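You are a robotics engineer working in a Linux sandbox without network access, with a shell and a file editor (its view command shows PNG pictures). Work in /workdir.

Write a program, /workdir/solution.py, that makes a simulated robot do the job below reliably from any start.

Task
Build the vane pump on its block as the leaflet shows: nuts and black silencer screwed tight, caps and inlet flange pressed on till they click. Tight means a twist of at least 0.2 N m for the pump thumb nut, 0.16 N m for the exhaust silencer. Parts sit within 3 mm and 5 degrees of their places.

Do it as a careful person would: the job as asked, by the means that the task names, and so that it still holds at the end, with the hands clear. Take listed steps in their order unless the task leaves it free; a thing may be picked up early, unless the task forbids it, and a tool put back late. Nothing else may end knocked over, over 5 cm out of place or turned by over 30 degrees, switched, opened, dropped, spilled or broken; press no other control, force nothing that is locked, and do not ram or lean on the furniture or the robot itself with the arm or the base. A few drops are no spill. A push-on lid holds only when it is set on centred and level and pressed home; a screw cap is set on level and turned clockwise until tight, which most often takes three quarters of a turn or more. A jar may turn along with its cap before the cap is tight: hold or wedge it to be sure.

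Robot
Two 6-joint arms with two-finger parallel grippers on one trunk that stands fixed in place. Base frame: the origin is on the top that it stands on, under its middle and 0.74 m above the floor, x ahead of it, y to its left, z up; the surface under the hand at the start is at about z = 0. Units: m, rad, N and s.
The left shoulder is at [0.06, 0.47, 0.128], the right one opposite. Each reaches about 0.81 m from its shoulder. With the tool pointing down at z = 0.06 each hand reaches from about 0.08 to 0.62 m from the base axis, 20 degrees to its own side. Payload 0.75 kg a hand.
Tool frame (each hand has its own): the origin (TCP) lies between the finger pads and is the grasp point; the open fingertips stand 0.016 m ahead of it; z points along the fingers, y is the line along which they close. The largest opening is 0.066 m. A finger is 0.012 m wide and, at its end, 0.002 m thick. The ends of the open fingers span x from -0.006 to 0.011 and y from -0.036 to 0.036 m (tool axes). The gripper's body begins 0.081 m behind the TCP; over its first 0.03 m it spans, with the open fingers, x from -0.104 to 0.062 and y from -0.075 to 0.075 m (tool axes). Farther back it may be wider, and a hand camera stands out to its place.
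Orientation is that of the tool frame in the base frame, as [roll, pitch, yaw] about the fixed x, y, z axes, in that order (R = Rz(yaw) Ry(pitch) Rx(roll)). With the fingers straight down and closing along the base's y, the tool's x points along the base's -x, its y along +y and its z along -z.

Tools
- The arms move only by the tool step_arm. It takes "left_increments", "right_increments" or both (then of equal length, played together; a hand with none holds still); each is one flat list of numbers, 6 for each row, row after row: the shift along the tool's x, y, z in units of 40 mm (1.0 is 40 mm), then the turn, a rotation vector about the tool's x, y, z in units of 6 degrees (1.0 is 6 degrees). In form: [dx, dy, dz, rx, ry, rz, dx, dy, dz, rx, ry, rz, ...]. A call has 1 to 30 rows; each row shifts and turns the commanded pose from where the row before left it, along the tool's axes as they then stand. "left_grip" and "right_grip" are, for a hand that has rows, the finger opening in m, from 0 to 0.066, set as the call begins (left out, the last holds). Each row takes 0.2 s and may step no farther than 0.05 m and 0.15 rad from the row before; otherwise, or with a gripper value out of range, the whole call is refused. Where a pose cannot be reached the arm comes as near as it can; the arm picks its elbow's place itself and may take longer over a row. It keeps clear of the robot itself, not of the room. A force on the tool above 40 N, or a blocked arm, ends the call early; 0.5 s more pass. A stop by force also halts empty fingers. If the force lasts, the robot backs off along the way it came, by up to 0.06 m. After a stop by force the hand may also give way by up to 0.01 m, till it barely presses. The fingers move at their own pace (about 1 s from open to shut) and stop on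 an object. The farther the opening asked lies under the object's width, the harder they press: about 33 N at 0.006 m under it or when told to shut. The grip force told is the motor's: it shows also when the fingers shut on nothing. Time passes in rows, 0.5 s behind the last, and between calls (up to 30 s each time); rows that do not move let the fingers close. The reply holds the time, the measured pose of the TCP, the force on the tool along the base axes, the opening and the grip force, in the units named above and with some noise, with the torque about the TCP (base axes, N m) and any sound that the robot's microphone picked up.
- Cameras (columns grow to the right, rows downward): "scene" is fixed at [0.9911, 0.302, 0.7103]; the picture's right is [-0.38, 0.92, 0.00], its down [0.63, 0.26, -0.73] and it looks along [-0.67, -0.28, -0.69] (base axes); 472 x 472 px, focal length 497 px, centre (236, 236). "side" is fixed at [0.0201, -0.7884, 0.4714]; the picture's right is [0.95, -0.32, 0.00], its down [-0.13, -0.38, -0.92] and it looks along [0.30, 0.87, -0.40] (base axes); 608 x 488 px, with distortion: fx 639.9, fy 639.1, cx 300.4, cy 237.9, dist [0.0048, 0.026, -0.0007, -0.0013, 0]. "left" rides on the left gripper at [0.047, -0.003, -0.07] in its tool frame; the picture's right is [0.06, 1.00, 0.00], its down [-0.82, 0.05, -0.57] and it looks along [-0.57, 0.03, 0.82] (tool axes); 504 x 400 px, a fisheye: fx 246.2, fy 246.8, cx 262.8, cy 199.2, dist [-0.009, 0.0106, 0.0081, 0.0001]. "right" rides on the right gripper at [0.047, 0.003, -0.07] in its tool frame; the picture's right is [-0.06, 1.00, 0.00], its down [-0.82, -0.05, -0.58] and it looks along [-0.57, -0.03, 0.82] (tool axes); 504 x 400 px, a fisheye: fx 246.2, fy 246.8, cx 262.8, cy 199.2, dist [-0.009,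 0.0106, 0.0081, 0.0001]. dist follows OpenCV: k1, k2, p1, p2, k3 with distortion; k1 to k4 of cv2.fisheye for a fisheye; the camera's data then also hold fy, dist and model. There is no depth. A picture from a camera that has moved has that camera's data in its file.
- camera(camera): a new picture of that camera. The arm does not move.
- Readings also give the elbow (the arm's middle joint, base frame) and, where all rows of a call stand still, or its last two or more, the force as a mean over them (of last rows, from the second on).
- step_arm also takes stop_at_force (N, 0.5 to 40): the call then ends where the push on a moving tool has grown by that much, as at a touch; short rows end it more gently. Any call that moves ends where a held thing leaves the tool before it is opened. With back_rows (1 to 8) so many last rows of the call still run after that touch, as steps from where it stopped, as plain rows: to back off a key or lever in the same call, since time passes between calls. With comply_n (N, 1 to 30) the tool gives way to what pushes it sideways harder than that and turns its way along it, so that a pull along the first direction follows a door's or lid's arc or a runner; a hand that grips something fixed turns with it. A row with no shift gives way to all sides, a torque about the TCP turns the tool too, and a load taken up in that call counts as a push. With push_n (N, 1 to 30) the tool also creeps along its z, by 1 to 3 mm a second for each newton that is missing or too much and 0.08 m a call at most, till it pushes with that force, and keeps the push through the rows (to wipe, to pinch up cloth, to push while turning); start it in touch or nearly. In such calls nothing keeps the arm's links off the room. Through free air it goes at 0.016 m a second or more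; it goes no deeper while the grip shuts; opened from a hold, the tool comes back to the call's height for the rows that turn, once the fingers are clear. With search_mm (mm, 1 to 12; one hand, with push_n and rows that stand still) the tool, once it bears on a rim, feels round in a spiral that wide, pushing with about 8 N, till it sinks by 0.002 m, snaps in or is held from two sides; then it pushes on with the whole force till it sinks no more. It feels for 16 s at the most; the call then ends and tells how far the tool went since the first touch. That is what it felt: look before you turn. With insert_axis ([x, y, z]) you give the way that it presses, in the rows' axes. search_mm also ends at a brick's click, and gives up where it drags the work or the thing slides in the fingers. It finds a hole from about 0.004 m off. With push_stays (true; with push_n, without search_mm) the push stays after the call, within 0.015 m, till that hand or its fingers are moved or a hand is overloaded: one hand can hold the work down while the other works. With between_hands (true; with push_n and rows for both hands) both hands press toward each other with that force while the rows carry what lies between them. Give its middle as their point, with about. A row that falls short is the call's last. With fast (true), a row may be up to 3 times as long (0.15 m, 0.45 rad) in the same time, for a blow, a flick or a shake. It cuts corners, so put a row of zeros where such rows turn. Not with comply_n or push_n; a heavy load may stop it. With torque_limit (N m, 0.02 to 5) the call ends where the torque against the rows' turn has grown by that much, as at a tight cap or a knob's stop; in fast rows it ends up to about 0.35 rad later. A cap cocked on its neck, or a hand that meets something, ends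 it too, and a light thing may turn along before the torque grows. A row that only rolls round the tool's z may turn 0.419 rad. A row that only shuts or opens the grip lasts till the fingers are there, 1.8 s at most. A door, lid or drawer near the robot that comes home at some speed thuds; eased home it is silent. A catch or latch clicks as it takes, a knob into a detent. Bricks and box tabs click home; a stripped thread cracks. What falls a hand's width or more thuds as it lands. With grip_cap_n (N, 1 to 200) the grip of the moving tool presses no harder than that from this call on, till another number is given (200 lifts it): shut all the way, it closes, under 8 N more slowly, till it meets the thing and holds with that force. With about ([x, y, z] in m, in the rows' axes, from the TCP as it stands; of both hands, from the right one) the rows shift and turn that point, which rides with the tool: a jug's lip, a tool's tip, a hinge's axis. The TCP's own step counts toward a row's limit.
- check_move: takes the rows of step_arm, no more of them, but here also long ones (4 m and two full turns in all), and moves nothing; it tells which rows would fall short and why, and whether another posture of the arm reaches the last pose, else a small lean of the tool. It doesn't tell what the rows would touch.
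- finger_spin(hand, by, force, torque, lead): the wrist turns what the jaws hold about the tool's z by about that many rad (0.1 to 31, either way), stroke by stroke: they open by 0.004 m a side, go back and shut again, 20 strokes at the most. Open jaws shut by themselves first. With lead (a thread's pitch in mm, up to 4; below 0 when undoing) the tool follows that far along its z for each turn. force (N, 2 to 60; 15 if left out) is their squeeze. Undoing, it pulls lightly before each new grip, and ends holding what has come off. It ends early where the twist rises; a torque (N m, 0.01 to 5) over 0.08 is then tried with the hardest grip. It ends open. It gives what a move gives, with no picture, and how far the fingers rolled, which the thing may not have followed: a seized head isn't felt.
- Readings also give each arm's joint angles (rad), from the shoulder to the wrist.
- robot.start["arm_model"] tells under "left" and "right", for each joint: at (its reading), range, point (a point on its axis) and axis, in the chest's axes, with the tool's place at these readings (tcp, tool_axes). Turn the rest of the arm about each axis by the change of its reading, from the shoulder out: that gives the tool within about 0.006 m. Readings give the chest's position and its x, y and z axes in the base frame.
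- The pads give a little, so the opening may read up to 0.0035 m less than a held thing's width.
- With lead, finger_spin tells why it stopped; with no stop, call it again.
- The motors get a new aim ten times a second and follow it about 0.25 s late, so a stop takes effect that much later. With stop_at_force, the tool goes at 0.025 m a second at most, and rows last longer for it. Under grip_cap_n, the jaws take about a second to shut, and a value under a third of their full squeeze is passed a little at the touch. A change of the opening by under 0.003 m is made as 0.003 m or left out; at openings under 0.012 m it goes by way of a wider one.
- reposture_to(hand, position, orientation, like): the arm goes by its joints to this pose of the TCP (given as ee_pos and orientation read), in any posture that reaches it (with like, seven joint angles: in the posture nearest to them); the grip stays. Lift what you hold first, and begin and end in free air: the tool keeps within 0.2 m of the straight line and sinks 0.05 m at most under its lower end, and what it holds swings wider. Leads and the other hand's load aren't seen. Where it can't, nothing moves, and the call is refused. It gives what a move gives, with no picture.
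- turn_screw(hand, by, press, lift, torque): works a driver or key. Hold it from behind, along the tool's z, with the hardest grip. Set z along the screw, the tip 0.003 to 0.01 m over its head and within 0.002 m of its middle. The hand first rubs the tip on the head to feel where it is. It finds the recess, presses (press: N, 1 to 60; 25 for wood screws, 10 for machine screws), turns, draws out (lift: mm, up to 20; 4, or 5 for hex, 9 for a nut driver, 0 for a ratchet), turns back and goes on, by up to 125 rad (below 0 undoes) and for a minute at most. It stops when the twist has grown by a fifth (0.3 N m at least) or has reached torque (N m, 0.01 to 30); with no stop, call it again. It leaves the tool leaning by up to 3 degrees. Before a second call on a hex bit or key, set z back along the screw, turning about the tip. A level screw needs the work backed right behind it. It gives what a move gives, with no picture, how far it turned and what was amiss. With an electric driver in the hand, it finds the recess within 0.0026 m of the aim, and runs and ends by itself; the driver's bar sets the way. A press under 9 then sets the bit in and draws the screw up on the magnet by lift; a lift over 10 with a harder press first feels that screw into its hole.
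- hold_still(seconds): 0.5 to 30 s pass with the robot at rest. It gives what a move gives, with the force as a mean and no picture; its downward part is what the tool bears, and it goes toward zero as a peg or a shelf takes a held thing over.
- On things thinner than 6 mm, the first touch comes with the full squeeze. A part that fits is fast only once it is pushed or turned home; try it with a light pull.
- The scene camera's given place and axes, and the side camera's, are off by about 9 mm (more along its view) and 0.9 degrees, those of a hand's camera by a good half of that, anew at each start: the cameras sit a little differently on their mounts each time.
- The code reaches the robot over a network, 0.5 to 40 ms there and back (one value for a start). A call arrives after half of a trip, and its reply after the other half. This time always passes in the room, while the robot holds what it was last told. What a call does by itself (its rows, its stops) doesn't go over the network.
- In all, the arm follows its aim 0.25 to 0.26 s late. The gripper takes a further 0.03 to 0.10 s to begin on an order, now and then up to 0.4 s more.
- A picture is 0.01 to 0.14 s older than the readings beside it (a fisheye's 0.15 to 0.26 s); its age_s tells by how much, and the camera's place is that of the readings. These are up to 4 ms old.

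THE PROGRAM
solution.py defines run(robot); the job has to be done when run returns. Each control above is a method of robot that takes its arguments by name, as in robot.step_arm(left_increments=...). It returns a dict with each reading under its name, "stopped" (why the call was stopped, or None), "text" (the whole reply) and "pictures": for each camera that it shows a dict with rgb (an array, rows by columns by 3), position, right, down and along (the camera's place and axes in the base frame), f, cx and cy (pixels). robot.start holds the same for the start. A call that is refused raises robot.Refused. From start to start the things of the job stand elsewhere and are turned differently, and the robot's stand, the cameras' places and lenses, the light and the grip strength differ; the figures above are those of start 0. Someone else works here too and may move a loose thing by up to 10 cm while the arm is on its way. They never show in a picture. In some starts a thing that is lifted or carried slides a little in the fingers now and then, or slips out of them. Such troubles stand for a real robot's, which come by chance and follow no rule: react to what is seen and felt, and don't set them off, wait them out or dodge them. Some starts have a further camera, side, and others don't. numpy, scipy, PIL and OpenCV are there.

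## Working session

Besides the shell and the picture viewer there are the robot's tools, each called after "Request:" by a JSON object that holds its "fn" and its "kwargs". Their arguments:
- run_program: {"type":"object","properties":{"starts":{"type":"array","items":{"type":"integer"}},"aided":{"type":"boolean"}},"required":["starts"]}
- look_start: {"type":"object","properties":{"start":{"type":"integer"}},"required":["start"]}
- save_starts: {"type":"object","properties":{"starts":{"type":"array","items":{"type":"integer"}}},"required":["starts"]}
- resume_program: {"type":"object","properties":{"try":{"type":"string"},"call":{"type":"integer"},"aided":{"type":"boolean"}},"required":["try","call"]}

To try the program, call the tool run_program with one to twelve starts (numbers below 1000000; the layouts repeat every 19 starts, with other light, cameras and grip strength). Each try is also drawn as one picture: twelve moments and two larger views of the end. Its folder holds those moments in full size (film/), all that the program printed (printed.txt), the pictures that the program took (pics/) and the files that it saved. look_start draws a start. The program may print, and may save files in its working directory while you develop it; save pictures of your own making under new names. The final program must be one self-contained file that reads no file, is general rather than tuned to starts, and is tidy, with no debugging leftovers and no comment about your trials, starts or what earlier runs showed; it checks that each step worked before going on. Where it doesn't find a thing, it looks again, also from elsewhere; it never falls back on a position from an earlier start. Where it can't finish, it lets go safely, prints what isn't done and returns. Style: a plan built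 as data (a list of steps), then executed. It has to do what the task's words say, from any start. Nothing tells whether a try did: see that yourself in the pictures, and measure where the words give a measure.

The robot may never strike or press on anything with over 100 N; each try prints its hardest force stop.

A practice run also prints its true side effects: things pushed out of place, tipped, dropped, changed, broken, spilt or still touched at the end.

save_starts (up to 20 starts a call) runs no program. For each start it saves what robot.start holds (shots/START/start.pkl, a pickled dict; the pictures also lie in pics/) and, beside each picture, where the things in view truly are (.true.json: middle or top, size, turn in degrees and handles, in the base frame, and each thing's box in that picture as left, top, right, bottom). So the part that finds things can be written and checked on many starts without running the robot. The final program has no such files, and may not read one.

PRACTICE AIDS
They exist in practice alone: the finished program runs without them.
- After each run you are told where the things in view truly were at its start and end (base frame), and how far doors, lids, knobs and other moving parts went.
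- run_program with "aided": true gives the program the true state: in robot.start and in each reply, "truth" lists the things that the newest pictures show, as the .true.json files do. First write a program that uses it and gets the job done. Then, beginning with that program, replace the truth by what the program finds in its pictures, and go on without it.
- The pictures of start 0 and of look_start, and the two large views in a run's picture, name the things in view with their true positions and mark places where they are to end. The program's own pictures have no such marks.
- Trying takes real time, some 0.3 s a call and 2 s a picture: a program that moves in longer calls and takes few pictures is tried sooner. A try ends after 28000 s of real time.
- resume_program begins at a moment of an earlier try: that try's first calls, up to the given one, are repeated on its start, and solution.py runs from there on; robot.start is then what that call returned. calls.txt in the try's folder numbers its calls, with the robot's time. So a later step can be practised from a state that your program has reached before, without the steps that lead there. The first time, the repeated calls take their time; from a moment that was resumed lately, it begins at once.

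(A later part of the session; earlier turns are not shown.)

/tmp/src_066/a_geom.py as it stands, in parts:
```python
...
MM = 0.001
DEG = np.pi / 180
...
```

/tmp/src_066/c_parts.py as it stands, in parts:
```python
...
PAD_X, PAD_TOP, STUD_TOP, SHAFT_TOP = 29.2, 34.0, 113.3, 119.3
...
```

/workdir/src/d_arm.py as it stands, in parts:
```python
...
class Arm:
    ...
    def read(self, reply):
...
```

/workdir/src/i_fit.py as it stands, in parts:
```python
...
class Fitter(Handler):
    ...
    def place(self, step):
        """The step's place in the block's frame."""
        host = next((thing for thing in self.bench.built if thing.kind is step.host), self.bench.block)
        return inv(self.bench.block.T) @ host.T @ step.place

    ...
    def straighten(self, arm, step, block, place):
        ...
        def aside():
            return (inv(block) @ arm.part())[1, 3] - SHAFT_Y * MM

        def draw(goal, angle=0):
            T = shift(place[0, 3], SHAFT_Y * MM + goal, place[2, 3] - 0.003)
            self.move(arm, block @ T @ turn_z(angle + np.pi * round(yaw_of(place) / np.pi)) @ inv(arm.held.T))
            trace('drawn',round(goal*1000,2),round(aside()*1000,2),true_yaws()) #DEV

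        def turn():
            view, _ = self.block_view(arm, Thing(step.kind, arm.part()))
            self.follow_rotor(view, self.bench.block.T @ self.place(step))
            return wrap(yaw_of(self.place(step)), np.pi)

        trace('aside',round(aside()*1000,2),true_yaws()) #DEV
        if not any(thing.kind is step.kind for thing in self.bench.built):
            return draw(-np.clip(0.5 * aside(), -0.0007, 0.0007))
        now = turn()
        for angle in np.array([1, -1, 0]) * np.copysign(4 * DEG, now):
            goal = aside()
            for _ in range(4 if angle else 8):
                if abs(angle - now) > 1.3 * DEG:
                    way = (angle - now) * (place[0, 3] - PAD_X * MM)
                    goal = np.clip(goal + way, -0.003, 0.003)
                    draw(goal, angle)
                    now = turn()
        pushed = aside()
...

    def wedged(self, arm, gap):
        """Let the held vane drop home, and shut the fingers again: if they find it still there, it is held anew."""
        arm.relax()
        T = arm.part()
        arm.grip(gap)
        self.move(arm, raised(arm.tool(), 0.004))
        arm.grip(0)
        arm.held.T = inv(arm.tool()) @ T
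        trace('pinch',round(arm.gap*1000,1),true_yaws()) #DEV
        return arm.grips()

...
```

```bash
cd /workdir; python3 dev/spin.py 072; for s in 412 413 408; do echo == $s; grep -E "aside|drawn|rotor|pinch|step" runs/072_start$s/trace.txt | cut -c1-200 | head -70; done
```

```text
072_start406 2 push  0.35 moved  1.32 aside  0.21 rotor [0.0] [0.0] vanes [0.0] [0.0] tilt [0] 
072_start406 3 push  1.12 moved -1.94 aside -1.07 rotor [1.0] [1.0] vanes [0.0, 0.0] [1.0, 0.0] tilt [1, 0] 
072_start406 7 push -0.17 moved -0.32 aside  0.01 rotor [0.0] [0.0] vanes [0.0] [0.0] tilt [0] 
072_start406 8 push -0.47 moved -0.41 aside -1.34 rotor [1.0] [1.0] vanes [0.0, 0.0] [0.0, 1.0] tilt [0, 0] 
072_start407 2 push  0.04 moved  0.53 aside  0.15 rotor [0.0] [3.0] vanes [0.0] [3.0] tilt [0] 
072_start407 3 push -1.38 moved  2.08 aside  1.57 rotor [-2.0] [-2.0] vanes [0.0, -1.0] [-2.0, -1.0] tilt [1, 0] 
072_start407 7 push  1.00 moved -1.66 aside -1.22 rotor [-1.0] [-1.0] vanes [0.0] [0.0] tilt [0] 
072_start407 8 push -0.25 moved -0.45 aside  0.77 rotor [-1.0] [-1.0] vanes [2.0, 0.0] [2.0, -1.0] tilt [0, 0] 
072_start408 2 push -0.49 moved -0.10 aside  0.29 rotor [0.0] [0.0] vanes [0.0] [0.0] tilt [1] 
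072_start408 3 push -0.28 moved  0.98 aside -0.18 rotor [1.0] [1.0] vanes [0.0, -1.0] [4.0, -1.0] tilt [0, 0]   <<<
072_start408 7 push -0.84 moved  0.14 aside  0.61 rotor [1.0] [1.0] vanes [0.0] [-1.0] tilt [1] 
072_start408 8 push  0.27 moved  0.43 aside  0.12 rotor [-1.0] [-1.0] vanes [-1.0, 0.0] [-1.0, 0.0] tilt [0, 0] 
072_start409 2 push  0.09 moved  0.06 aside -0.04 rotor [0.0] [0.0] vanes [0.0] [0.0] tilt [0] 
072_start409 3 push -1.24 moved  1.94 aside  1.09 rotor [-1.0] [-1.0] vanes [0.0, 0.0] [-2.0, 0.0] tilt [0, 0] 
072_start409 7 push -1.21 moved -0.30 aside  0.71 rotor [1.0] [2.0] vanes [0.0] [2.0] tilt [1] 
072_start409 8 push  1.08 moved -1.78 aside -0.77 rotor [1.0] [1.0] vanes [0.0, 0.0] [0.0, 1.0] tilt [0, 0] 
072_start410 2 push -0.47 moved -0.53 aside  0.14 rotor [0.0] [0.0] vanes [0.0] [1.0] tilt [0] 
072_start410 3 push  0.01 moved  0.69 aside  0.02 rotor [0.0] [0.0] vanes [0.0, -1.0] [0.0, -1.0] tilt [1, 0] 
072_start410 7 push  0.50 moved -1.19 aside -0.73 rotor [0.0] [-1.0] vanes [0.0] [0.0] tilt [1] 
072_start410 8 push  0.35 moved -1.05 aside -0.91 rotor [0.0] [0.0] vanes [0.0, 0.0] [0.0, 1.0] tilt [0, 0] 
072_start411 2 push -0.36 moved  0.00 aside  0.24 rotor [1.0] [1.0] vanes [0.0] [1.0] tilt [1] 
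072_start411 3 push  0.18 moved -0.88 aside -0.47 rotor [0.0] [0.0] vanes [0.0, 1.0] [0.0, 1.0] tilt [1, 0] 
072_start411 7 push  0.62 moved -0.59 aside -0.61 rotor [0.0] [0.0] vanes [0.0] [0.0] tilt [0] 
072_start411 8 push  0.00 moved -0.70 aside  0.08 rotor [1.0] [1.0] vanes [0.0, 0.0] [0.0, -1.0] tilt [0, 0] 
072_start412 2 push  0.14 moved -1.23 aside -0.50 rotor [-1.0] [-1.0] vanes [0.0] [0.0] tilt [1] 
072_start412 3 push  0.03 moved -0.73 aside -1.12 rotor [4.0] [4.0] vanes [1.0, 1.0] [4.0, 1.0] tilt [1, 0]   <<<
072_start412 7 push  0.04 moved -0.29 aside -0.12 rotor [0.0] [0.0] vanes [0.0] [0.0] tilt [0] 
072_start412 8 push  0.19 moved  0.51 aside  0.30 rotor [0.0] [0.0] vanes [0.0, 0.0] [0.0, 0.0] tilt [0, 2] 
072_start413 2 push -0.31 moved  0.85 aside  0.49 rotor [0.0] [0.0] vanes [0.0] [-2.0] tilt [0] 
072_start413 3 push  0.58 moved -1.28 aside -0.46 rotor [1.0] [1.0] vanes [0.0, 0.0] [0.0, 0.0] tilt [0, 1] 
072_start413 7 push -0.01 moved  0.58 aside  0.20 rotor [0.0] [0.0] vanes [0.0] [0.0] tilt [0] 
072_start413 8 push -0.75 moved  1.75 aside  1.80 rotor [-4.0] [-4.0] vanes [0.0, 0.0] [-6.0, 0.0] tilt [0, 0]   <<<
072_start414 2 push  0.22 moved  0.07 aside -0.12 rotor [0.0] [0.0] vanes [0.0] [0.0] tilt [0] 
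072_start414 3 push -0.59 moved -0.83 aside  0.17 rotor [1.0] [1.0] vanes [0.0, 0.0] [-1.0, 0.0] tilt [0, 0] 
072_start414 7 push -1.41 moved  2.35 aside  1.72 rotor [5.0] [5.0] vanes [0.0] [4.0] tilt [1]   <<<
072_start414 8 push  0.25 moved -0.95 aside -0.92 rotor [1.0] [1.0] vanes [2.0, -1.0] [2.0, -1.0] tilt [0, 0] 
072_start415 2 push  0.19 moved -0.01 aside -0.13 rotor [0.0] [1.0] vanes [0.0] [1.0] tilt [1] 
072_start415 3 push  0.17 moved  0.53 aside  0.49 rotor [-1.0] [-1.0] vanes [0.0, 0.0] [0.0, 0.0] tilt [1, 0] 
== 412
[71] found [('tall stator', (0.83)), ('short stator', (0.83)), ('dividing plate', (0.84)), ('end plate', (0.83)), ('tall rotor', (0.79)), ('short rotor', (0.72)), ('exhaust silencer', (0.7)), ('inlet 
[71] ===== 0 stack the tall rotor 187.1
[73] route tall rotor ['left 4/4 (0.1,0.3) [0.34 0.01]']
[78] refit tall rotor 0.81 1.0 [ 0.51  0.13  0.04  0.06  0.05 -0.37] 1
[80] refit tall rotor 0.73 1.0 [ 0.5  -0.91  0.51  0.03  0.09  0.09] 2
[115] inspect tall rotor 0.77 0.7 29 [-0.23  0.49  0.31 -0.03 -0.03  0.19] [22.3 21.1 17.5  4.7  4.6  2.9  3.4  2.   2.6  1.8  2.8  2.6  2.3  2.7  4.   3.2  3.5  3.6] True 11
[159] rotor 0.94 0.64 [28.92  6.14 34.65  0.03 -0.    0.23] [('tall ro', 90.0, 0)] 23
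[190] aside 0.73 [('tall ro', 91.0, 0), ('brown v', -90.0, 0)]
[191] drawn -0.36 -0.5 [('tall ro', 89.0, 0), ('brown v', -90.0, 1)]
[195] pinch 0.0 [('tall ro', 89.0, 0), ('brown v', -90.0, 0)]
[201] rotor 0.94 0.59 [29.14  5.62 34.81  0.06  0.01 -0.87] [('tall ro', 89.0, 0), ('brown v', -90.0, 0)] 37
[229] aside -0.06 [('tall ro', 89.0, 0), ('brown v', 90.0, 1), ('brown v', -90.0, 0)]
[230] rotor 0.94 0.43 [29.47  5.67 34.76  0.06  0.03 -0.47] [('tall ro', 89.0, 0), ('brown v', 90.0, 1), ('brown v', -90.0, 0)] 48
[231] drawn 0.84 0.27 [('tall ro', 89.0, 0), ('brown v', 86.0, 2), ('brown v', -90.0, 0)]
[232] rotor 0.95 0.43 [29.46  5.76 34.74  0.05  0.02 -0.76] [('tall ro', 89.0, 0), ('brown v', 86.0, 2), ('brown v', -90.0, 0)] 50
[233] drawn 1.67 2.23 [('tall ro', 86.0, 0), ('brown v', 86.0, 2), ('brown v', -90.0, 0)]
[234] rotor 0.94 0.45 [29.17  6.44 34.68  0.03  0.   -3.89] [('tall ro', 86.0, 0), ('brown v', 86.0, 2), ('brown v', -90.0, 0)] 52
[235] drawn 0.21 -0.83 [('tall ro', 91.0, 0), ('brown v', 94.0, 2), ('brown v', -90.0, 0)]
[236] rotor 0.95 0.46 [29.4   5.63 34.68  0.06  0.01 -0.02] [('tall ro', 92.0, 0), ('brown v', 94.0, 2), ('brown v', -90.0, 0)] 54
[237] drawn -0.82 -1.57 [('tall ro', 94.0, 0), ('brown v', 94.0, 2), ('brown v', -89.0, 0)]
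[238] rotor 0.96 0.43 [29.34  5.55 34.59  0.07  0.01  3.15] [('tall ro', 94.0, 0), ('brown v', 94.0, 2), ('brown v', -89.0, 0)] 56
[239] drawn -0.76 -0.54 [('tall ro', 93.0, 0), ('brown v', 91.0, 2), ('brown v', -89.0, 0)]
[240] rotor 0.94 0.43 [29.29  5.65 34.62  0.07  0.    3.42] [('tall ro', 93.0, 0), ('brown v', 91.0, 2), ('brown v', -89.0, 0)] 58
[241] drawn 0.11 -0.81 [('tall ro', 93.0, 0), ('brown v', 90.0, 2), ('brown v', -89.0, 0)]
[242] rotor 0.96 0.43 [29.26  5.63 34.61  0.07 -0.    3.44] [('tall ro', 93.0, 0), ('brown v', 90.0, 2), ('brown v', -89.0, 0)] 60
[243] drawn 0.99 0.05 [('tall ro', 91.0, 0), ('brown v', 90.0, 2), ('brown v', -89.0, 0)]
[244] rotor 0.92 0.43 [29.08  6.11 34.6   0.05 -0.01  1.54] [('tall ro', 91.0, 0), ('brown v', 90.0, 2), ('brown v', -89.0, 0)] 62
[245] drawn 1.39 -0.39 [('tall ro', 92.0, 0), ('brown v', 90.0, 2), ('brown v', -89.0, 0)]
[246] rotor 0.93 0.43 [29.03  5.99 34.59  0.06 -0.01  1.3 ] [('tall ro', 92.0, 0), ('brown v', 90.0, 2), ('brown v', -89.0, 0)] 64
[247] drawn -1.09 -1.12 [('tall ro', 94.0, 0), ('brown v', 91.0, 1), ('brown v', -89.0, 0)]
[251] pinch 0.0 [('tall ro', 94.0, 0), ('brown v', 94.0, 0), ('brown v', -89.0, 0)]
[259] rotor 0.95 0.58 [29.27  5.62 35.17  0.08 -0.01  3.69] [('tall ro', 94.0, 0), ('brown v', 94.0, 0), ('brown v', -89.0, 0)] 69
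[299] ===== 5 stack the short rotor 578.7
[301] route short rotor ['right 4/4 (0.1,0.3) [0.34 0.01]']
[307] refit short rotor 0.75 1.0 [-0.32 -0.5  -0.56 -0.01  0.06 -0.16] 81
[309] refit short rotor 0.01 1.0 [-0.06 -0.01  0.01  0.   -0.    0.  ] 82
[314] seek short rotor 2 0.76 [ 363.09 -446.09    9.79] [83, 84]
[324] confirm short rotor 3 0.78 134 [ 364.13 -445.82    9.72] [-0. -0.  1.] [85, 86, 87]
[324] route short rotor ['right 4/4 (0.1,0.3) [0.34 0.01]']
[328] refit short rotor 0.78 1.0 [ 0.18 -0.09 -0.74  0.01  0.06 -0.14] 88
[330] refit short rotor 0.68 1.0 [-0.47  0.39  0.17  0.03  0.15  0.02] 89
[360] inspect short rotor 0.87 0.67 31 [ 0.15  0.01  0.26  0.06 -0.12 -0.1 ] [27.  25.  20.9  7.1  4.2  3.2  2.6  2.3  1.9  1.7] False 98
[398] rotor 0.92 0.66 [29.29  5.76 75.25  0.02 -0.    0.18] [('tall ro', 94.0, 0), ('short r', 90.0, 0), ('brown v', 94.0, 0), ('brown v', -89.0, 0)] 110
[430] aside 0.17 [('tall ro', 94.0, 0), ('short r', 90.0, 0), ('brown v', 94.0, 0), ('brown v', -89.0, 0), ('black v', -89.0, 0)]
[431] drawn -0.08 -0.12 [('tall ro', 94.0, 0), ('short r', 90.0, 0), ('brown v', 94.0, 0), ('brown v', -89.0, 0), ('black v', -90.0, 0)]
[435] pinch 0.0 [('tall ro', 94.0, 0), ('short r', 90.0, 0), ('brown v', 94.0, 0), ('brown v', -89.0, 0), ('black v', -90.0, 0)]
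[441] rotor 0.96 0.67 [28.75  5.92 74.91  0.01 -0.02 -0.02] [('tall ro', 94.0, 0), ('short r', 90.0, 0), ('brown v', 94.0, 0), ('brown v', -89.0, 0), ('black v', -90.0, 0)] 124
[490] aside 0.27 [('tall ro', 94.0, 0), ('short r', 90.0, 0), ('brown v', 94.0, 0), ('brown v', -89.0, 0), ('black v', -90.0, 0), ('black v', 90.0, 2)]
[491] rotor 0.96 0.46 [29.35  5.89 74.25  0.02  0.01  0.15] [('tall ro', 94.0, 0), ('short r', 90.0, 0), ('brown v', 94.0, 0), ('brown v', -89.0, 0), ('black v', -90.0, 0), ('black v', 90.0, 2)] 142
[492] drawn -0.74 -2.19 [('tall ro', 94.0, 0), ('short r', 95.0, 0), ('brown v', 94.0, 0), ('brown v', -89.0, 0), ('black v', -88.0, 0), ('black v', 95.0, 2)]
[493] rotor 0.92 0.46 [29.16  5.65 74.46  0.03 -0.    4.58] [('tall ro', 94.0, 0), ('short r', 95.0, 0), ('brown v', 94.0, 0), ('brown v', -89.0, 0), ('black v', -88.0, 0), ('black v', 95.0, 2)] 144
[494] drawn 0.06 0.64 [('tall ro', 94.0, 0), ('short r', 90.0, 0), ('brown v', 94.0, 0), ('brown v', -89.0, 0), ('black v', -88.0, 0), ('black v', 86.0, 2)]
[495] rotor 0.96 0.46 [29.2   6.28 74.47  0.02  0.    0.33] [('tall ro', 94.0, 0), ('short r', 90.0, 0), ('brown v', 94.0, 0), ('brown v', -89.0, 0), ('black v', -88.0, 0), ('black v', 86.0, 2)] 146
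[496] drawn 1.2 0.28 [('tall ro', 94.0, 0), ('short r', 90.0, 0), ('brown v', 94.0, 0), ('brown v', -89.0, 0), ('black v', -88.0, 0), ('black v', 86.0, 2)]
[497] rotor 0.97 0.46 [29.39  6.1  74.46  0.04  0.01  0.31] [('tall ro', 94.0, 0), ('short r', 90.0, 0), ('brown v', 94.0, 0), ('brown v', -89.0, 0), ('black v', -88.0, 0), ('black v', 86.0, 2)] 148
[498] drawn 2.34 1.85 [('tall ro', 94.0, 0), ('short r', 87.0, 0), ('brown v', 94.0, 0), ('brown v', -89.0, 0), ('black v', -89.0, 0), ('black v', 86.0, 2)]
[499] rotor 0.95 0.46 [29.32  6.47 74.46  0.03  0.01 -2.57] [('tall ro', 94.0, 0), ('short r', 87.0, 0), ('brown v', 94.0, 0), ('brown v', -89.0, 0), ('black v', -89.0, 0), ('black v', 86.0, 2)] 150
[500] drawn 2.71 1.78 [('tall ro', 94.0, 0), ('short r', 86.0, 0), ('brown v', 94.0, 0), ('brown v', -89.0, 0), ('black v', -90.0, 0), ('black v', 86.0, 2)]
[501] rotor 0.95 0.46 [29.2   6.51 74.45  0.04  0.01 -3.53] [('tall ro', 94.0, 0), ('short r', 86.0, 0), ('brown v', 94.0, 0), ('brown v', -89.0, 0), ('black v', -90.0, 0), ('black v', 86.0, 2)] 152
[502] drawn 0.85 -0.21 [('tall ro', 94.0, 0), ('short r', 90.0, 0), ('brown v', 94.0, 0), ('brown v', -89.0, 0), ('black v', -90.0, 0), ('black v', 90.0, 2)]
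[503] rotor 0.97 0.46 [29.43  6.04 74.45  0.06  0.02  0.01] [('tall ro', 94.0, 0), ('short r', 90.0, 0), ('brown v', 94.0, 0), ('brown v', -89.0, 0), ('black v', -90.0, 0), ('black v', 90.0, 2)] 154
[504] drawn 0.49 0.3 [('tall ro', 94.0, 0), ('short r', 90.0, 0), ('brown v', 94.0, 0), ('brown v', -89.0, 0), ('black v', -90.0, 0), ('black v', 90.0, 2)]
[508] pinch 0.0 [('tall ro', 94.0, 0), ('short r', 90.0, 0), ('brown v', 94.0, 0), ('brown v', -89.0, 0), ('black v', -90.0, 0), ('black v', 90.0, 0)]
[512] rotor 0.96 0.61 [29.49  6.06 75.07  0.06  0.02  0.37] [('tall ro', 94.0, 0), ('short r', 90.0, 0), ('brown v', 94.0, 0), ('brown v', -89.0, 0), ('black v', -90.0, 0), ('black v', 90.0, 0)] 157
[730] REPLY step_arm stopped in row 6 (right hand): the held thing left the tool; the commanded pose is now the measured one {'stopped in row 6 (right hand)': 'the held thing left the tool; the comman
[786] REPLY step_arm stopped in row 8 (left hand): the held thing left the tool; the commanded pose is now the measured one {'stopped in row 8 (left hand)': 'the held thing left the tool; the commande
[1218] REPLY step_arm None {'heard': 'snap'}
[1272] REPLY step_arm None {'heard': 'snap'}
[1316] REPLY step_arm None {'heard': 'snap'}
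== 413
[73] found [('tall stator', (0.82)), ('short stator', (0.79)), ('dividing plate', (0.8)), ('end plate', (0.77)), ('tall rotor', (0.78)), ('short rotor', (0.75)), ('exhaust silencer', (0.81)), ('inlet 
[73] ===== 0 stack the tall rotor 199.6
[75] route tall rotor ['left 4/4 (0.0,0.2) [0.24 0.01]']
[79] refit tall rotor 0.79 1.0 [-0.65  0.15  0.06 -0.04 -0.05  0.36] 1
[81] refit tall rotor 0.74 1.0 [-0.21  0.24 -0.04 -0.11  0.03 -0.22] 2
[114] inspect tall rotor 0.76 0.73 29 [-0.02  0.45  0.61 -0.06  0.04  0.03] [22.2 21.5 17.5  5.9  2.6  1.6  2.   1.2  1.5  1.3  1.3  1.4  1.2  2.8  2.   2.5  1.8  2.2] True 11
[158] rotor 0.91 0.63 [29.1   6.01 34.95  0.04 -0.   -0.22] [('tall ro', -90.0, 0)] 23
[212] aside -0.36 [('tall ro', -90.0, 0), ('brown v', -90.0, 0)]
[213] drawn 0.18 0.49 [('tall ro', -90.0, 0), ('brown v', -90.0, 0)]
[217] pinch 0.0 [('tall ro', -90.0, 0), ('brown v', -92.0, 0)]
[223] rotor 0.91 0.45 [28.96  6.   35.13  0.04 -0.01  0.03] [('tall ro', -90.0, 0), ('brown v', -92.0, 0)] 41
[251] aside 0.93 [('tall ro', -90.0, 0), ('brown v', -92.0, 0), ('brown v', 91.0, 1)]
[252] rotor 0.85 0.45 [29.37  6.35 34.96  0.03  0.01 -0.14] [('tall ro', -90.0, 0), ('brown v', -92.0, 0), ('brown v', 91.0, 1)] 52
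[253] drawn 1.93 1.29 [('tall ro', -92.0, 0), ('brown v', -92.0, 0), ('brown v', 86.0, 1)]
[254] rotor 0.93 0.45 [29.23  6.45 34.9   0.02  0.01 -1.77] [('tall ro', -92.0, 0), ('brown v', -92.0, 0), ('brown v', 86.0, 1)] 54
[255] drawn 2.51 1.49 [('tall ro', -93.0, 0), ('brown v', -92.0, 0), ('brown v', 86.0, 1)]
[256] rotor 0.9 0.45 [29.22  6.48 35.11  0.02  0.01 -2.42] [('tall ro', -93.0, 0), ('brown v', -92.0, 0), ('brown v', 86.0, 1)] 56
[257] drawn 2.92 2.14 [('tall ro', -96.0, 0), ('brown v', -93.0, 0), ('brown v', 86.0, 1)]
[258] rotor 0.97 0.43 [29.35  6.45 34.99  0.01  0.02 -5.37] [('tall ro', -96.0, 0), ('brown v', -93.0, 0), ('brown v', 86.0, 1)] 58
[259] drawn 2.56 1.94 [('tall ro', -96.0, 0), ('brown v', -93.0, 0), ('brown v', 86.0, 1)]
[260] rotor 0.9 0.43 [29.4   6.47 35.04  0.01  0.02 -5.34] [('tall ro', -96.0, 0), ('brown v', -93.0, 0), ('brown v', 86.0, 1)] 60
[261] drawn -0.48 -0.99 [('tall ro', -89.0, 0), ('brown v', -93.0, 0), ('brown v', 94.0, 1)]
[262] rotor 0.94 0.45 [29.43  5.63 35.    0.04  0.02  0.01] [('tall ro', -89.0, 0), ('brown v', -93.0, 0), ('brown v', 94.0, 1)] 62
[263] drawn -1.51 -1.23 [('tall ro', -89.0, 0), ('brown v', -92.0, 0), ('brown v', 95.0, 1)]
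[264] rotor 0.95 0.45 [29.4   5.55 34.87  0.05  0.02  1.23] [('tall ro', -89.0, 0), ('brown v', -92.0, 0), ('brown v', 95.0, 1)] 64
[265] drawn -2.23 -1.35 [('tall ro', -88.0, 0), ('brown v', -92.0, 0), ('brown v', 94.0, 1)]
[266] rotor 0.94 0.46 [29.37  5.51 34.85  0.05  0.02  1.59] [('tall ro', -88.0, 0), ('brown v', -92.0, 0), ('brown v', 94.0, 1)] 66
[267] drawn -2.85 -2.05 [('tall ro', -85.0, 0), ('brown v', -91.0, 0), ('brown v', 94.0, 0)]
[268] rotor 0.91 0.46 [29.38  5.59 34.88  0.05  0.02  4.37] [('tall ro', -85.0, 0), ('brown v', -91.0, 0), ('brown v', 94.0, 0)] 68
[269] drawn -0.91 -0.51 [('tall ro', -87.0, 0), ('brown v', -91.0, 0), ('brown v', 90.0, 1)]
[270] rotor 0.92 0.46 [29.27  5.98 34.92  0.03  0.01  2.84] [('tall ro', -87.0, 0), ('brown v', -91.0, 0), ('brown v', 90.0, 1)] 70
[271] drawn -0.18 -1.36 [('tall ro', -87.0, 0), ('brown v', -90.0, 0), ('brown v', 90.0, 1)]
[272] rotor 0.92 0.46 [29.22  5.7  34.94  0.04  0.01  3.26] [('tall ro', -87.0, 0), ('brown v', -90.0, 0), ('brown v', 90.0, 1)] 72
[273] drawn 0.67 0.82 [('tall ro', -90.0, 0), ('brown v', -90.0, 0), ('brown v', 90.0, 1)]
[274] rotor 0.89 0.45 [29.16  6.43 34.97  0.    0.01  0.16] [('tall ro', -90.0, 0), ('brown v', -90.0, 0), ('brown v', 90.0, 1)] 74
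[275] drawn 0.12 -0.46 [('tall ro', -89.0, 0), ('brown v', -90.0, 0), ('brown v', 90.0, 1)]
[279] pinch 0.0 [('tall ro', -89.0, 0), ('brown v', -90.0, 0), ('brown v', 90.0, 0)]
[287] rotor 0.95 0.6 [29.11  6.08 35.7   0.02  0.    0.47] [('tall ro', -89.0, 0), ('brown v', -90.0, 0), ('brown v', 90.0, 0)] 79
[345] ===== 5 stack the short rotor 712.1
[347] route short rotor ['right 4/4 (0.1,0.3) [0.24 0.01]']
[352] refit short rotor 0.8 0.99 [ 0.1   0.29 -0.18 -0.01 -0.01 -0.02] 97
[354] refit short rotor 0.8 0.99 [-0.29  0.09  0.28 -0.11 -0.03 -0.  ] 98
[380] inspect short rotor 0.9 0.72 34 [-0.1   0.17  0.24  0.07 -0.09 -0.12] [30.9 29.3 25.5  6.8  6.5  4.8  3.4  2.4  1.5  2.2] False 107
[421] rotor 0.93 0.66 [29.29  6.08 75.32  0.01  0.   -0.03] [('tall ro', -89.0, 0), ('short r', -90.0, 0), ('brown v', -90.0, 0), ('brown v', 90.0, 0)] 119
[475] aside -0.38 [('tall ro', -89.0, 0), ('short r', -90.0, 0), ('brown v', -90.0, 0), ('brown v', 90.0, 0), ('black v', -90.0, 1)]
[476] drawn 0.19 0.2 [('tall ro', -89.0, 0), ('short r', -90.0, 0), ('brown v', -90.0, 0), ('brown v', 90.0, 0), ('black v', -90.0, 0)]
[480] pinch 0.0 [('tall ro', -89.0, 0), ('short r', -90.0, 0), ('brown v', -90.0, 0), ('brown v', 90.0, 0), ('black v', -90.0, 0)]
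[484] rotor 0.94 0.62 [28.89  6.18 74.74  0.01 -0.02 -0.13] [('tall ro', -89.0, 0), ('short r', -90.0, 0), ('brown v', -90.0, 0), ('brown v', 90.0, 0), ('black v', -90.0, 0)] 135
[511] aside 0.12 [('tall ro', -89.0, 0), ('short r', -90.0, 0), ('brown v', -90.0, 0), ('brown v', 90.0, 0), ('black v', 90.0, 0), ('black v', -90.0, 0)]
[512] rotor 0.94 0.46 [29.44  6.21 74.38  0.01  0.01  0.1 ] [('tall ro', -89.0, 0), ('short r', -90.0, 0), ('brown v', -90.0, 0), ('brown v', 90.0, 0), ('black v', 90.0, 0), ('black v', -90.0, 0)] 146
[513] drawn -0.9 -0.72 [('tall ro', -89.0, 0), ('short r', -88.0, 0), ('brown v', -90.0, 0), ('brown v', 90.0, 0), ('black v', 94.0, 0), ('black v', -90.0, 0)]
[514] rotor 0.97 0.47 [29.39  5.99 74.48  0.02  0.01  1.14] [('tall ro', -89.0, 0), ('short r', -88.0, 0), ('brown v', -90.0, 0), ('brown v', 90.0, 0), ('black v', 94.0, 0), ('black v', -90.0, 0)] 148
[515] drawn -1.64 -1.94 [('tall ro', -89.0, 0), ('short r', -86.0, 0), ('brown v', -90.0, 0), ('brown v', 90.0, 0), ('black v', 94.0, 0), ('black v', -89.0, 0)]
[516] rotor 0.96 0.46 [29.19  5.7  74.41  0.04 -0.    3.44] [('tall ro', -89.0, 0), ('short r', -86.0, 0), ('brown v', -90.0, 0), ('brown v', 90.0, 0), ('black v', 94.0, 0), ('black v', -89.0, 0)] 150
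[517] drawn -0.01 -0.18 [('tall ro', -89.0, 0), ('short r', -89.0, 0), ('brown v', -90.0, 0), ('brown v', 90.0, 0), ('black v', 86.0, 0), ('black v', -89.0, 0)]
[518] rotor 0.97 0.47 [29.16  6.03 74.53  0.04 -0.    1.52] [('tall ro', -89.0, 0), ('short r', -89.0, 0), ('brown v', -90.0, 0), ('brown v', 90.0, 0), ('black v', 86.0, 0), ('black v', -89.0, 0)] 152
[519] drawn 1.43 0.71 [('tall ro', -89.0, 0), ('short r', -90.0, 0), ('brown v', -90.0, 0), ('brown v', 90.0, 0), ('black v', 86.0, 0), ('black v', -89.0, 0)]
[520] rotor 0.97 0.46 [29.45  6.31 74.59  0.03  0.01 -0.27] [('tall ro', -89.0, 0), ('short r', -90.0, 0), ('brown v', -90.0, 0), ('brown v', 90.0, 0), ('black v', 86.0, 0), ('black v', -89.0, 0)] 154
[521] drawn 2.4 1.21 [('tall ro', -89.0, 0), ('short r', -93.0, 0), ('brown v', -90.0, 0), ('brown v', 90.0, 0), ('black v', 86.0, 0), ('black v', -90.0, 0)]
[522] rotor 0.97 0.46 [29.27  6.52 74.69  0.03  0.   -2.68] [('tall ro', -89.0, 0), ('short r', -93.0, 0), ('brown v', -90.0, 0), ('brown v', 90.0, 0), ('black v', 86.0, 0), ('black v', -90.0, 0)] 156
[523] drawn 2.74 2.02 [('tall ro', -89.0, 0), ('short r', -94.0, 0), ('brown v', -90.0, 0), ('brown v', 90.0, 0), ('black v', 86.0, 0), ('black v', -90.0, 0)]
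[524] rotor 0.95 0.46 [29.24  6.53 74.68  0.04  0.   -3.61] [('tall ro', -89.0, 0), ('short r', -94.0, 0), ('brown v', -90.0, 0), ('brown v', 90.0, 0), ('black v', 86.0, 0), ('black v', -90.0, 0)] 158
[525] drawn 1.08 -0.15 [('tall ro', -89.0, 0), ('short r', -91.0, 0), ('brown v', -90.0, 0), ('brown v', 90.0, 0), ('black v', 90.0, 0), ('black v', -90.0, 0)]
[526] rotor 0.96 0.46 [29.41  6.19 74.53  0.05  0.01 -0.98] [('tall ro', -89.0, 0), ('short r', -91.0, 0), ('brown v', -90.0, 0), ('brown v', 90.0, 0), ('black v', 90.0, 0), ('black v', -90.0, 0)] 160
[527] drawn 0.55 0.05 [('tall ro', -89.0, 0), ('short r', -91.0, 0), ('brown v', -90.0, 0), ('brown v', 90.0, 0), ('black v', 90.0, 0), ('black v', -90.0, 0)]
[528] drawn 1.05 1.8 [('tall ro', -89.0, 0), ('short r', -94.0, 0), ('brown v', -90.0, 0), ('brown v', 90.0, 0), ('black v', 90.0, 0), ('black v', -90.0, 0)]
[532] pinch 0.0 [('tall ro', -89.0, 0), ('short r', -94.0, 0), ('brown v', -90.0, 0), ('brown v', 90.0, 0), ('black v', 84.0, 0), ('black v', -90.0, 0)]
[536] rotor 0.93 0.63 [29.39  6.56 75.56  0.04  0.03 -3.98] [('tall ro', -89.0, 0), ('short r', -94.0, 0), ('brown v', -90.0, 0), ('brown v', 90.0, 0), ('black v', 84.0, 0), ('black v', -90.0, 0)] 163
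[1132] REPLY step_arm None {'heard': 'snap'}
[1170] REPLY step_arm None {'heard': 'snap'}
== 408
[71] found [('tall stator', (0.72)), ('short stator', (0.76)), ('dividing plate', (0.87)), ('end plate', (0.81)), ('tall rotor', (0.79)), ('short rotor', (0.83)), ('exhaust silencer', (0.68)), ('inlet
[71] ===== 0 stack the tall rotor 191.4
[73] route tall rotor ['left 30/30 (0.4,0.6) [ 0.38 -0.04]']
[77] refit tall rotor 0.86 0.98 [-0.51 -1.06  0.16 -0.07  0.13 -0.18] 1
[79] refit tall rotor 0.86 0.98 [ 0.17 -0.39  0.8  -0.13  0.07 -0.29] 2
[111] inspect tall rotor 0.82 0.44 23 [-0.24 -0.4   0.02 -0.09 -0.06 -0.03] [18.9 17.6  6.   2.2  2.4  2.5  2.4  1.6  0.7  1.2  0.7  2.   2.   1.6  1.9  2.5  5.7  3.2] True 11
[153] rotor 0.97 0.54 [28.84  5.84 34.48 -0.02 -0.    0.01] [('tall ro', -90.0, 0)] 23
[198] aside 0.39 [('tall ro', -90.0, 0), ('brown v', -90.0, 0)]
[199] drawn -0.2 0.29 [('tall ro', -90.0, 0), ('brown v', -90.0, 1)]
[203] pinch 0.0 [('tall ro', -90.0, 0), ('brown v', -90.0, 0)]
[209] rotor 0.96 0.59 [28.84  5.95 35.17 -0.03  0.    0.41] [('tall ro', -90.0, 0), ('brown v', -90.0, 0)] 44
[240] aside -0.58 [('tall ro', -89.0, 0), ('brown v', 90.0, 1), ('brown v', -90.0, 0)]
[241] rotor 0.93 0.43 [28.89  5.67 34.69 -0.01  0.    0.71] [('tall ro', -89.0, 0), ('brown v', 90.0, 1), ('brown v', -90.0, 0)] 55
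[242] drawn -1.44 -0.47 [('tall ro', -89.0, 0), ('brown v', 94.0, 0), ('brown v', -90.0, 0)]
[243] rotor 0.92 0.43 [28.9   5.72 34.72 -0.01  0.    0.63] [('tall ro', -89.0, 0), ('brown v', 94.0, 0), ('brown v', -90.0, 0)] 57
[244] drawn -2.32 -1.22 [('tall ro', -88.0, 0), ('brown v', 94.0, 0), ('brown v', -90.0, 0)]
[245] rotor 0.93 0.43 [29.1   5.64 34.54  0.    0.01  1.68] [('tall ro', -88.0, 0), ('brown v', 94.0, 0), ('brown v', -90.0, 0)] 59
[246] drawn -2.92 -2.27 [('tall ro', -85.0, 0), ('brown v', 94.0, 1), ('brown v', -89.0, 0)]
[247] rotor 0.95 0.43 [29.37  5.67 34.6   0.01  0.02  4.81] [('tall ro', -85.0, 0), ('brown v', 94.0, 1), ('brown v', -89.0, 0)] 61
[248] drawn 0.03 1.06 [('tall ro', -91.0, 0), ('brown v', 86.0, 0), ('brown v', -89.0, 0)]
[249] rotor 0.89 0.43 [29.44  6.5  34.67 -0.02  0.02 -0.28] [('tall ro', -91.0, 0), ('brown v', 86.0, 0), ('brown v', -89.0, 0)] 63
[250] drawn 1.01 2.23 [('tall ro', -94.0, 0), ('brown v', 86.0, 0), ('brown v', -91.0, 0)]
[251] rotor 0.92 0.44 [29.45  6.56 34.7  -0.02  0.02 -4.13] [('tall ro', -94.0, 0), ('brown v', 86.0, 0), ('brown v', -91.0, 0)] 65
[252] drawn 1.15 1.56 [('tall ro', -94.0, 0), ('brown v', 90.0, 0), ('brown v', -91.0, 0)]
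[253] rotor 0.94 0.45 [29.43  6.6  34.52 -0.01  0.01 -3.84] [('tall ro', -94.0, 0), ('brown v', 90.0, 0), ('brown v', -91.0, 0)] 67
[254] drawn 0.15 1.0 [('tall ro', -94.0, 0), ('brown v', 90.0, 0), ('brown v', -91.0, 0)]
[255] rotor 0.96 0.44 [29.44  6.48 34.6  -0.    0.01 -3.5 ] [('tall ro', -94.0, 0), ('brown v', 90.0, 0), ('brown v', -91.0, 0)] 69
[256] drawn -0.77 0.21 [('tall ro', -92.0, 0), ('brown v', 90.0, 0), ('brown v', -91.0, 0)]
[257] rotor 0.91 0.44 [29.4   5.98 34.6   0.02  0.01 -1.94] [('tall ro', -92.0, 0), ('brown v', 90.0, 0), ('brown v', -91.0, 0)] 71
[258] drawn -1.27 -0.27 [('tall ro', -92.0, 0), ('brown v', 90.0, 0), ('brown v', -91.0, 0)]
[259] rotor 0.93 0.44 [29.33  5.88 34.63  0.04  0.   -1.59] [('tall ro', -92.0, 0), ('brown v', 90.0, 0), ('brown v', -91.0, 0)] 73
[260] drawn -1.69 -1.16 [('tall ro', -89.0, 0), ('brown v', 90.0, 1), ('brown v', -91.0, 0)]
[261] rotor 0.92 0.43 [29.23  5.63 34.68  0.05 -0.    0.31] [('tall ro', -89.0, 0), ('brown v', 90.0, 1), ('brown v', -91.0, 0)] 75
[262] drawn -0.46 -0.18 [('tall ro', -89.0, 0), ('brown v', 90.0, 0), ('brown v', -91.0, 0)]
[266] pinch 0.0 [('tall ro', -89.0, 0), ('brown v', 94.0, 0), ('brown v', -91.0, 0)]
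[274] rotor 0.95 0.6 [29.34  5.81 35.21  0.04 -0.    0.58] [('tall ro', -89.0, 0), ('brown v', 94.0, 0), ('brown v', -91.0, 0)] 80
[290] REPLY step_arm stopped in row 5 (left hand): the held thing left the tool; the commanded pose is now the measured one {'stopped in row 5 (left hand)': 'the held thing left the tool; the commande
[350] ===== 5 stack the short rotor 686.3
[352] route short rotor ['right 0/0 (0.0,0.3) [ 0.38 -0.04]']
[358] refit short rotor 0.77 0.99 [ 0.54  1.95  0.01  0.   -0.   -1.19] 100
[360] refit short rotor 0.73 0.98 [-0.6  -0.88 -0.37 -0.01 -0.09 -0.33] 101
[390] inspect short rotor 0.82 0.66 29 [-0.26 -0.46  0.07  0.1  -0.13 -0.02] [24.3 23.  18.1  7.7  4.2  4.5  3.3  2.5  2.4  1.8] False 110
[429] rotor 0.93 0.64 [29.11  5.3  74.76  0.01  0.    0.05] [('tall ro', -89.0, 0), ('short r', 90.0, 0), ('brown v', 94.0, 0), ('brown v', -91.0, 0)] 122
[458] aside 0.47 [('tall ro', -89.0, 0), ('short r', 91.0, 0), ('brown v', 94.0, 0), ('brown v', -91.0, 0), ('black v', -90.0, 1)]
[459] drawn -0.23 0.61 [('tall ro', -89.0, 0), ('short r', 91.0, 0), ('brown v', 94.0, 0), ('brown v', -91.0, 0), ('black v', -90.0, 1)]
[463] pinch 0.0 [('tall ro', -89.0, 0), ('short r', 91.0, 0), ('brown v', 94.0, 0), ('brown v', -91.0, 0), ('black v', -91.0, 0)]
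[467] rotor 0.94 0.61 [28.85  6.22 75.06 -0.02 -0.02  0.83] [('tall ro', -89.0, 0), ('short r', 91.0, 0), ('brown v', 94.0, 0), ('brown v', -91.0, 0), ('black v', -91.0, 0)] 134
[496] aside 0.14 [('tall ro', -89.0, 0), ('short r', 91.0, 0), ('brown v', 94.0, 0), ('brown v', -91.0, 0), ('black v', -90.0, 0), ('black v', 91.0, 1)]
[497] rotor 0.98 0.45 [29.39  5.95 74.42 -0.01  0.01  1.06] [('tall ro', -89.0, 0), ('short r', 91.0, 0), ('brown v', 94.0, 0), ('brown v', -91.0, 0), ('black v', -90.0, 0), ('black v', 91.0, 1)] 145
[498] drawn -0.63 -0.06 [('tall ro', -89.0, 0), ('short r', 91.0, 0), ('brown v', 94.0, 0), ('brown v', -91.0, 0), ('black v', -90.0, 0), ('black v', 94.0, 0)]
[499] rotor 0.97 0.46 [29.46  5.94 74.5  -0.    0.01  1.23] [('tall ro', -89.0, 0), ('short r', 91.0, 0), ('brown v', 94.0, 0), ('brown v', -91.0, 0), ('black v', -90.0, 0), ('black v', 94.0, 0)] 147
[500] drawn -1.35 -0.24 [('tall ro', -89.0, 0), ('short r', 91.0, 0), ('brown v', 94.0, 0), ('brown v', -91.0, 0), ('black v', -90.0, 0), ('black v', 94.0, 1)]
[501] rotor 0.98 0.46 [29.45  5.97 74.48  0.    0.01  1.11] [('tall ro', -89.0, 0), ('short r', 91.0, 0), ('brown v', 94.0, 0), ('brown v', -91.0, 0), ('black v', -90.0, 0), ('black v', 94.0, 1)] 149
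[502] drawn -2.1 -0.84 [('tall ro', -89.0, 0), ('short r', 92.0, 0), ('brown v', 94.0, 0), ('brown v', -91.0, 0), ('black v', -90.0, 0), ('black v', 94.0, 1)]
[503] rotor 0.97 0.45 [29.45  5.86 74.63  0.01  0.01  1.59] [('tall ro', -89.0, 0), ('short r', 92.0, 0), ('brown v', 94.0, 0), ('brown v', -91.0, 0), ('black v', -90.0, 0), ('black v', 94.0, 1)] 151
[504] drawn -2.73 -0.69 [('tall ro', -89.0, 0), ('short r', 92.0, 0), ('brown v', 94.0, 0), ('brown v', -91.0, 0), ('black v', -90.0, 0), ('black v', 94.0, 1)]
[505] rotor 0.96 0.45 [29.38  5.84 74.49  0.02  0.01  1.84] [('tall ro', -89.0, 0), ('short r', 92.0, 0), ('brown v', 94.0, 0), ('brown v', -91.0, 0), ('black v', -90.0, 0), ('black v', 94.0, 1)] 153
[506] drawn 0.83 1.77 [('tall ro', -89.0, 0), ('short r', 87.0, 0), ('brown v', 94.0, 0), ('brown v', -91.0, 0), ('black v', -90.0, 0), ('black v', 86.0, 0)]
[507] rotor 0.98 0.46 [29.42  6.46 74.71  0.01  0.02 -2.62] [('tall ro', -89.0, 0), ('short r', 87.0, 0), ('brown v', 94.0, 0), ('brown v', -91.0, 0), ('black v', -90.0, 0), ('black v', 86.0, 0)] 155
[508] drawn 1.19 1.78 [('tall ro', -89.0, 0), ('short r', 87.0, 0), ('brown v', 94.0, 0), ('brown v', -91.0, 0), ('black v', -90.0, 0), ('black v', 86.0, 0)]
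[509] rotor 0.98 0.46 [29.42  6.49 74.61  0.02  0.02 -2.83] [('tall ro', -89.0, 0), ('short r', 87.0, 0), ('brown v', 94.0, 0), ('brown v', -91.0, 0), ('black v', -90.0, 0), ('black v', 86.0, 0)] 157
[510] drawn 1.05 1.53 [('tall ro', -89.0, 0), ('short r', 87.0, 0), ('brown v', 94.0, 0), ('brown v', -91.0, 0), ('black v', -90.0, 0), ('black v', 90.0, 0)]
[511] rotor 0.97 0.46 [29.41  6.53 74.63  0.02  0.02 -2.95] [('tall ro', -89.0, 0), ('short r', 87.0, 0), ('brown v', 94.0, 0), ('brown v', -91.0, 0), ('black v', -90.0, 0), ('black v', 90.0, 0)] 159
[512] drawn 0.28 -0.31 [('tall ro', -89.0, 0), ('short r', 89.0, 0), ('brown v', 94.0, 0), ('brown v', -91.0, 0), ('black v', -91.0, 0), ('black v', 90.0, 0)]
[513] rotor 0.98 0.45 [29.35  5.87 74.39  0.05  0.02 -1.14] [('tall ro', -89.0, 0), ('short r', 89.0, 0), ('brown v', 94.0, 0), ('brown v', -91.0, 0), ('black v', -91.0, 0), ('black v', 90.0, 0)] 161
[514] drawn 0.39 0.12 [('tall ro', -89.0, 0), ('short r', 89.0, 0), ('brown v', 94.0, 0), ('brown v', -91.0, 0), ('black v', -91.0, 0), ('black v', 90.0, 0)]
[518] pinch 0.0 [('tall ro', -89.0, 0), ('short r', 89.0, 0), ('brown v', 94.0, 0), ('brown v', -91.0, 0), ('black v', -91.0, 0), ('black v', 90.0, 0)]
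[522] rotor 0.95 0.61 [29.5   5.76 75.09  0.06  0.03 -0.73] [('tall ro', -89.0, 0), ('short r', 89.0, 0), ('brown v', 94.0, 0), ('brown v', -91.0, 0), ('black v', -91.0, 0), ('black v', 90.0, 0)] 164
[1161] REPLY step_arm None {'heard': 'snap'}
[1231] REPLY step_arm None {'heard': 'snap'}
```

```bash
cd /workdir; python3 - <<'EOF'
exec(open('dev/ed.py').read())
s=open('src/i_fit.py').read()
a=s.index("        now = turn()\n        for angle in np.array([1, -1, 0])")
b=s.index("    def wedged(")
s=s[:a]+'''        now, lever = turn(), place[0, 3] - PAD_X * MM
        for angle in np.array([1, -1, 0]) * np.copysign(4 * DEG, now):
            goal = aside()
            for count in range(4 if angle else 14):
                if abs(angle - now) > 1.4 * DEG:
                    goal = np.clip(goal + (angle - now) * lever, -0.003, 0.003)
                elif not angle and (not count or abs(aside() - now * lever) > 0.0005):
                    goal = now * lever
                else:
                    break
                draw(goal, angle)
                now = turn()

'''+s[b:]
open('src/i_fit.py','w').write(s)
EOF
cat dev/z10.py; dev/mk.sh ,dev/z10.py
```

```text
PLAN[9:]=[]
2278 lines
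```

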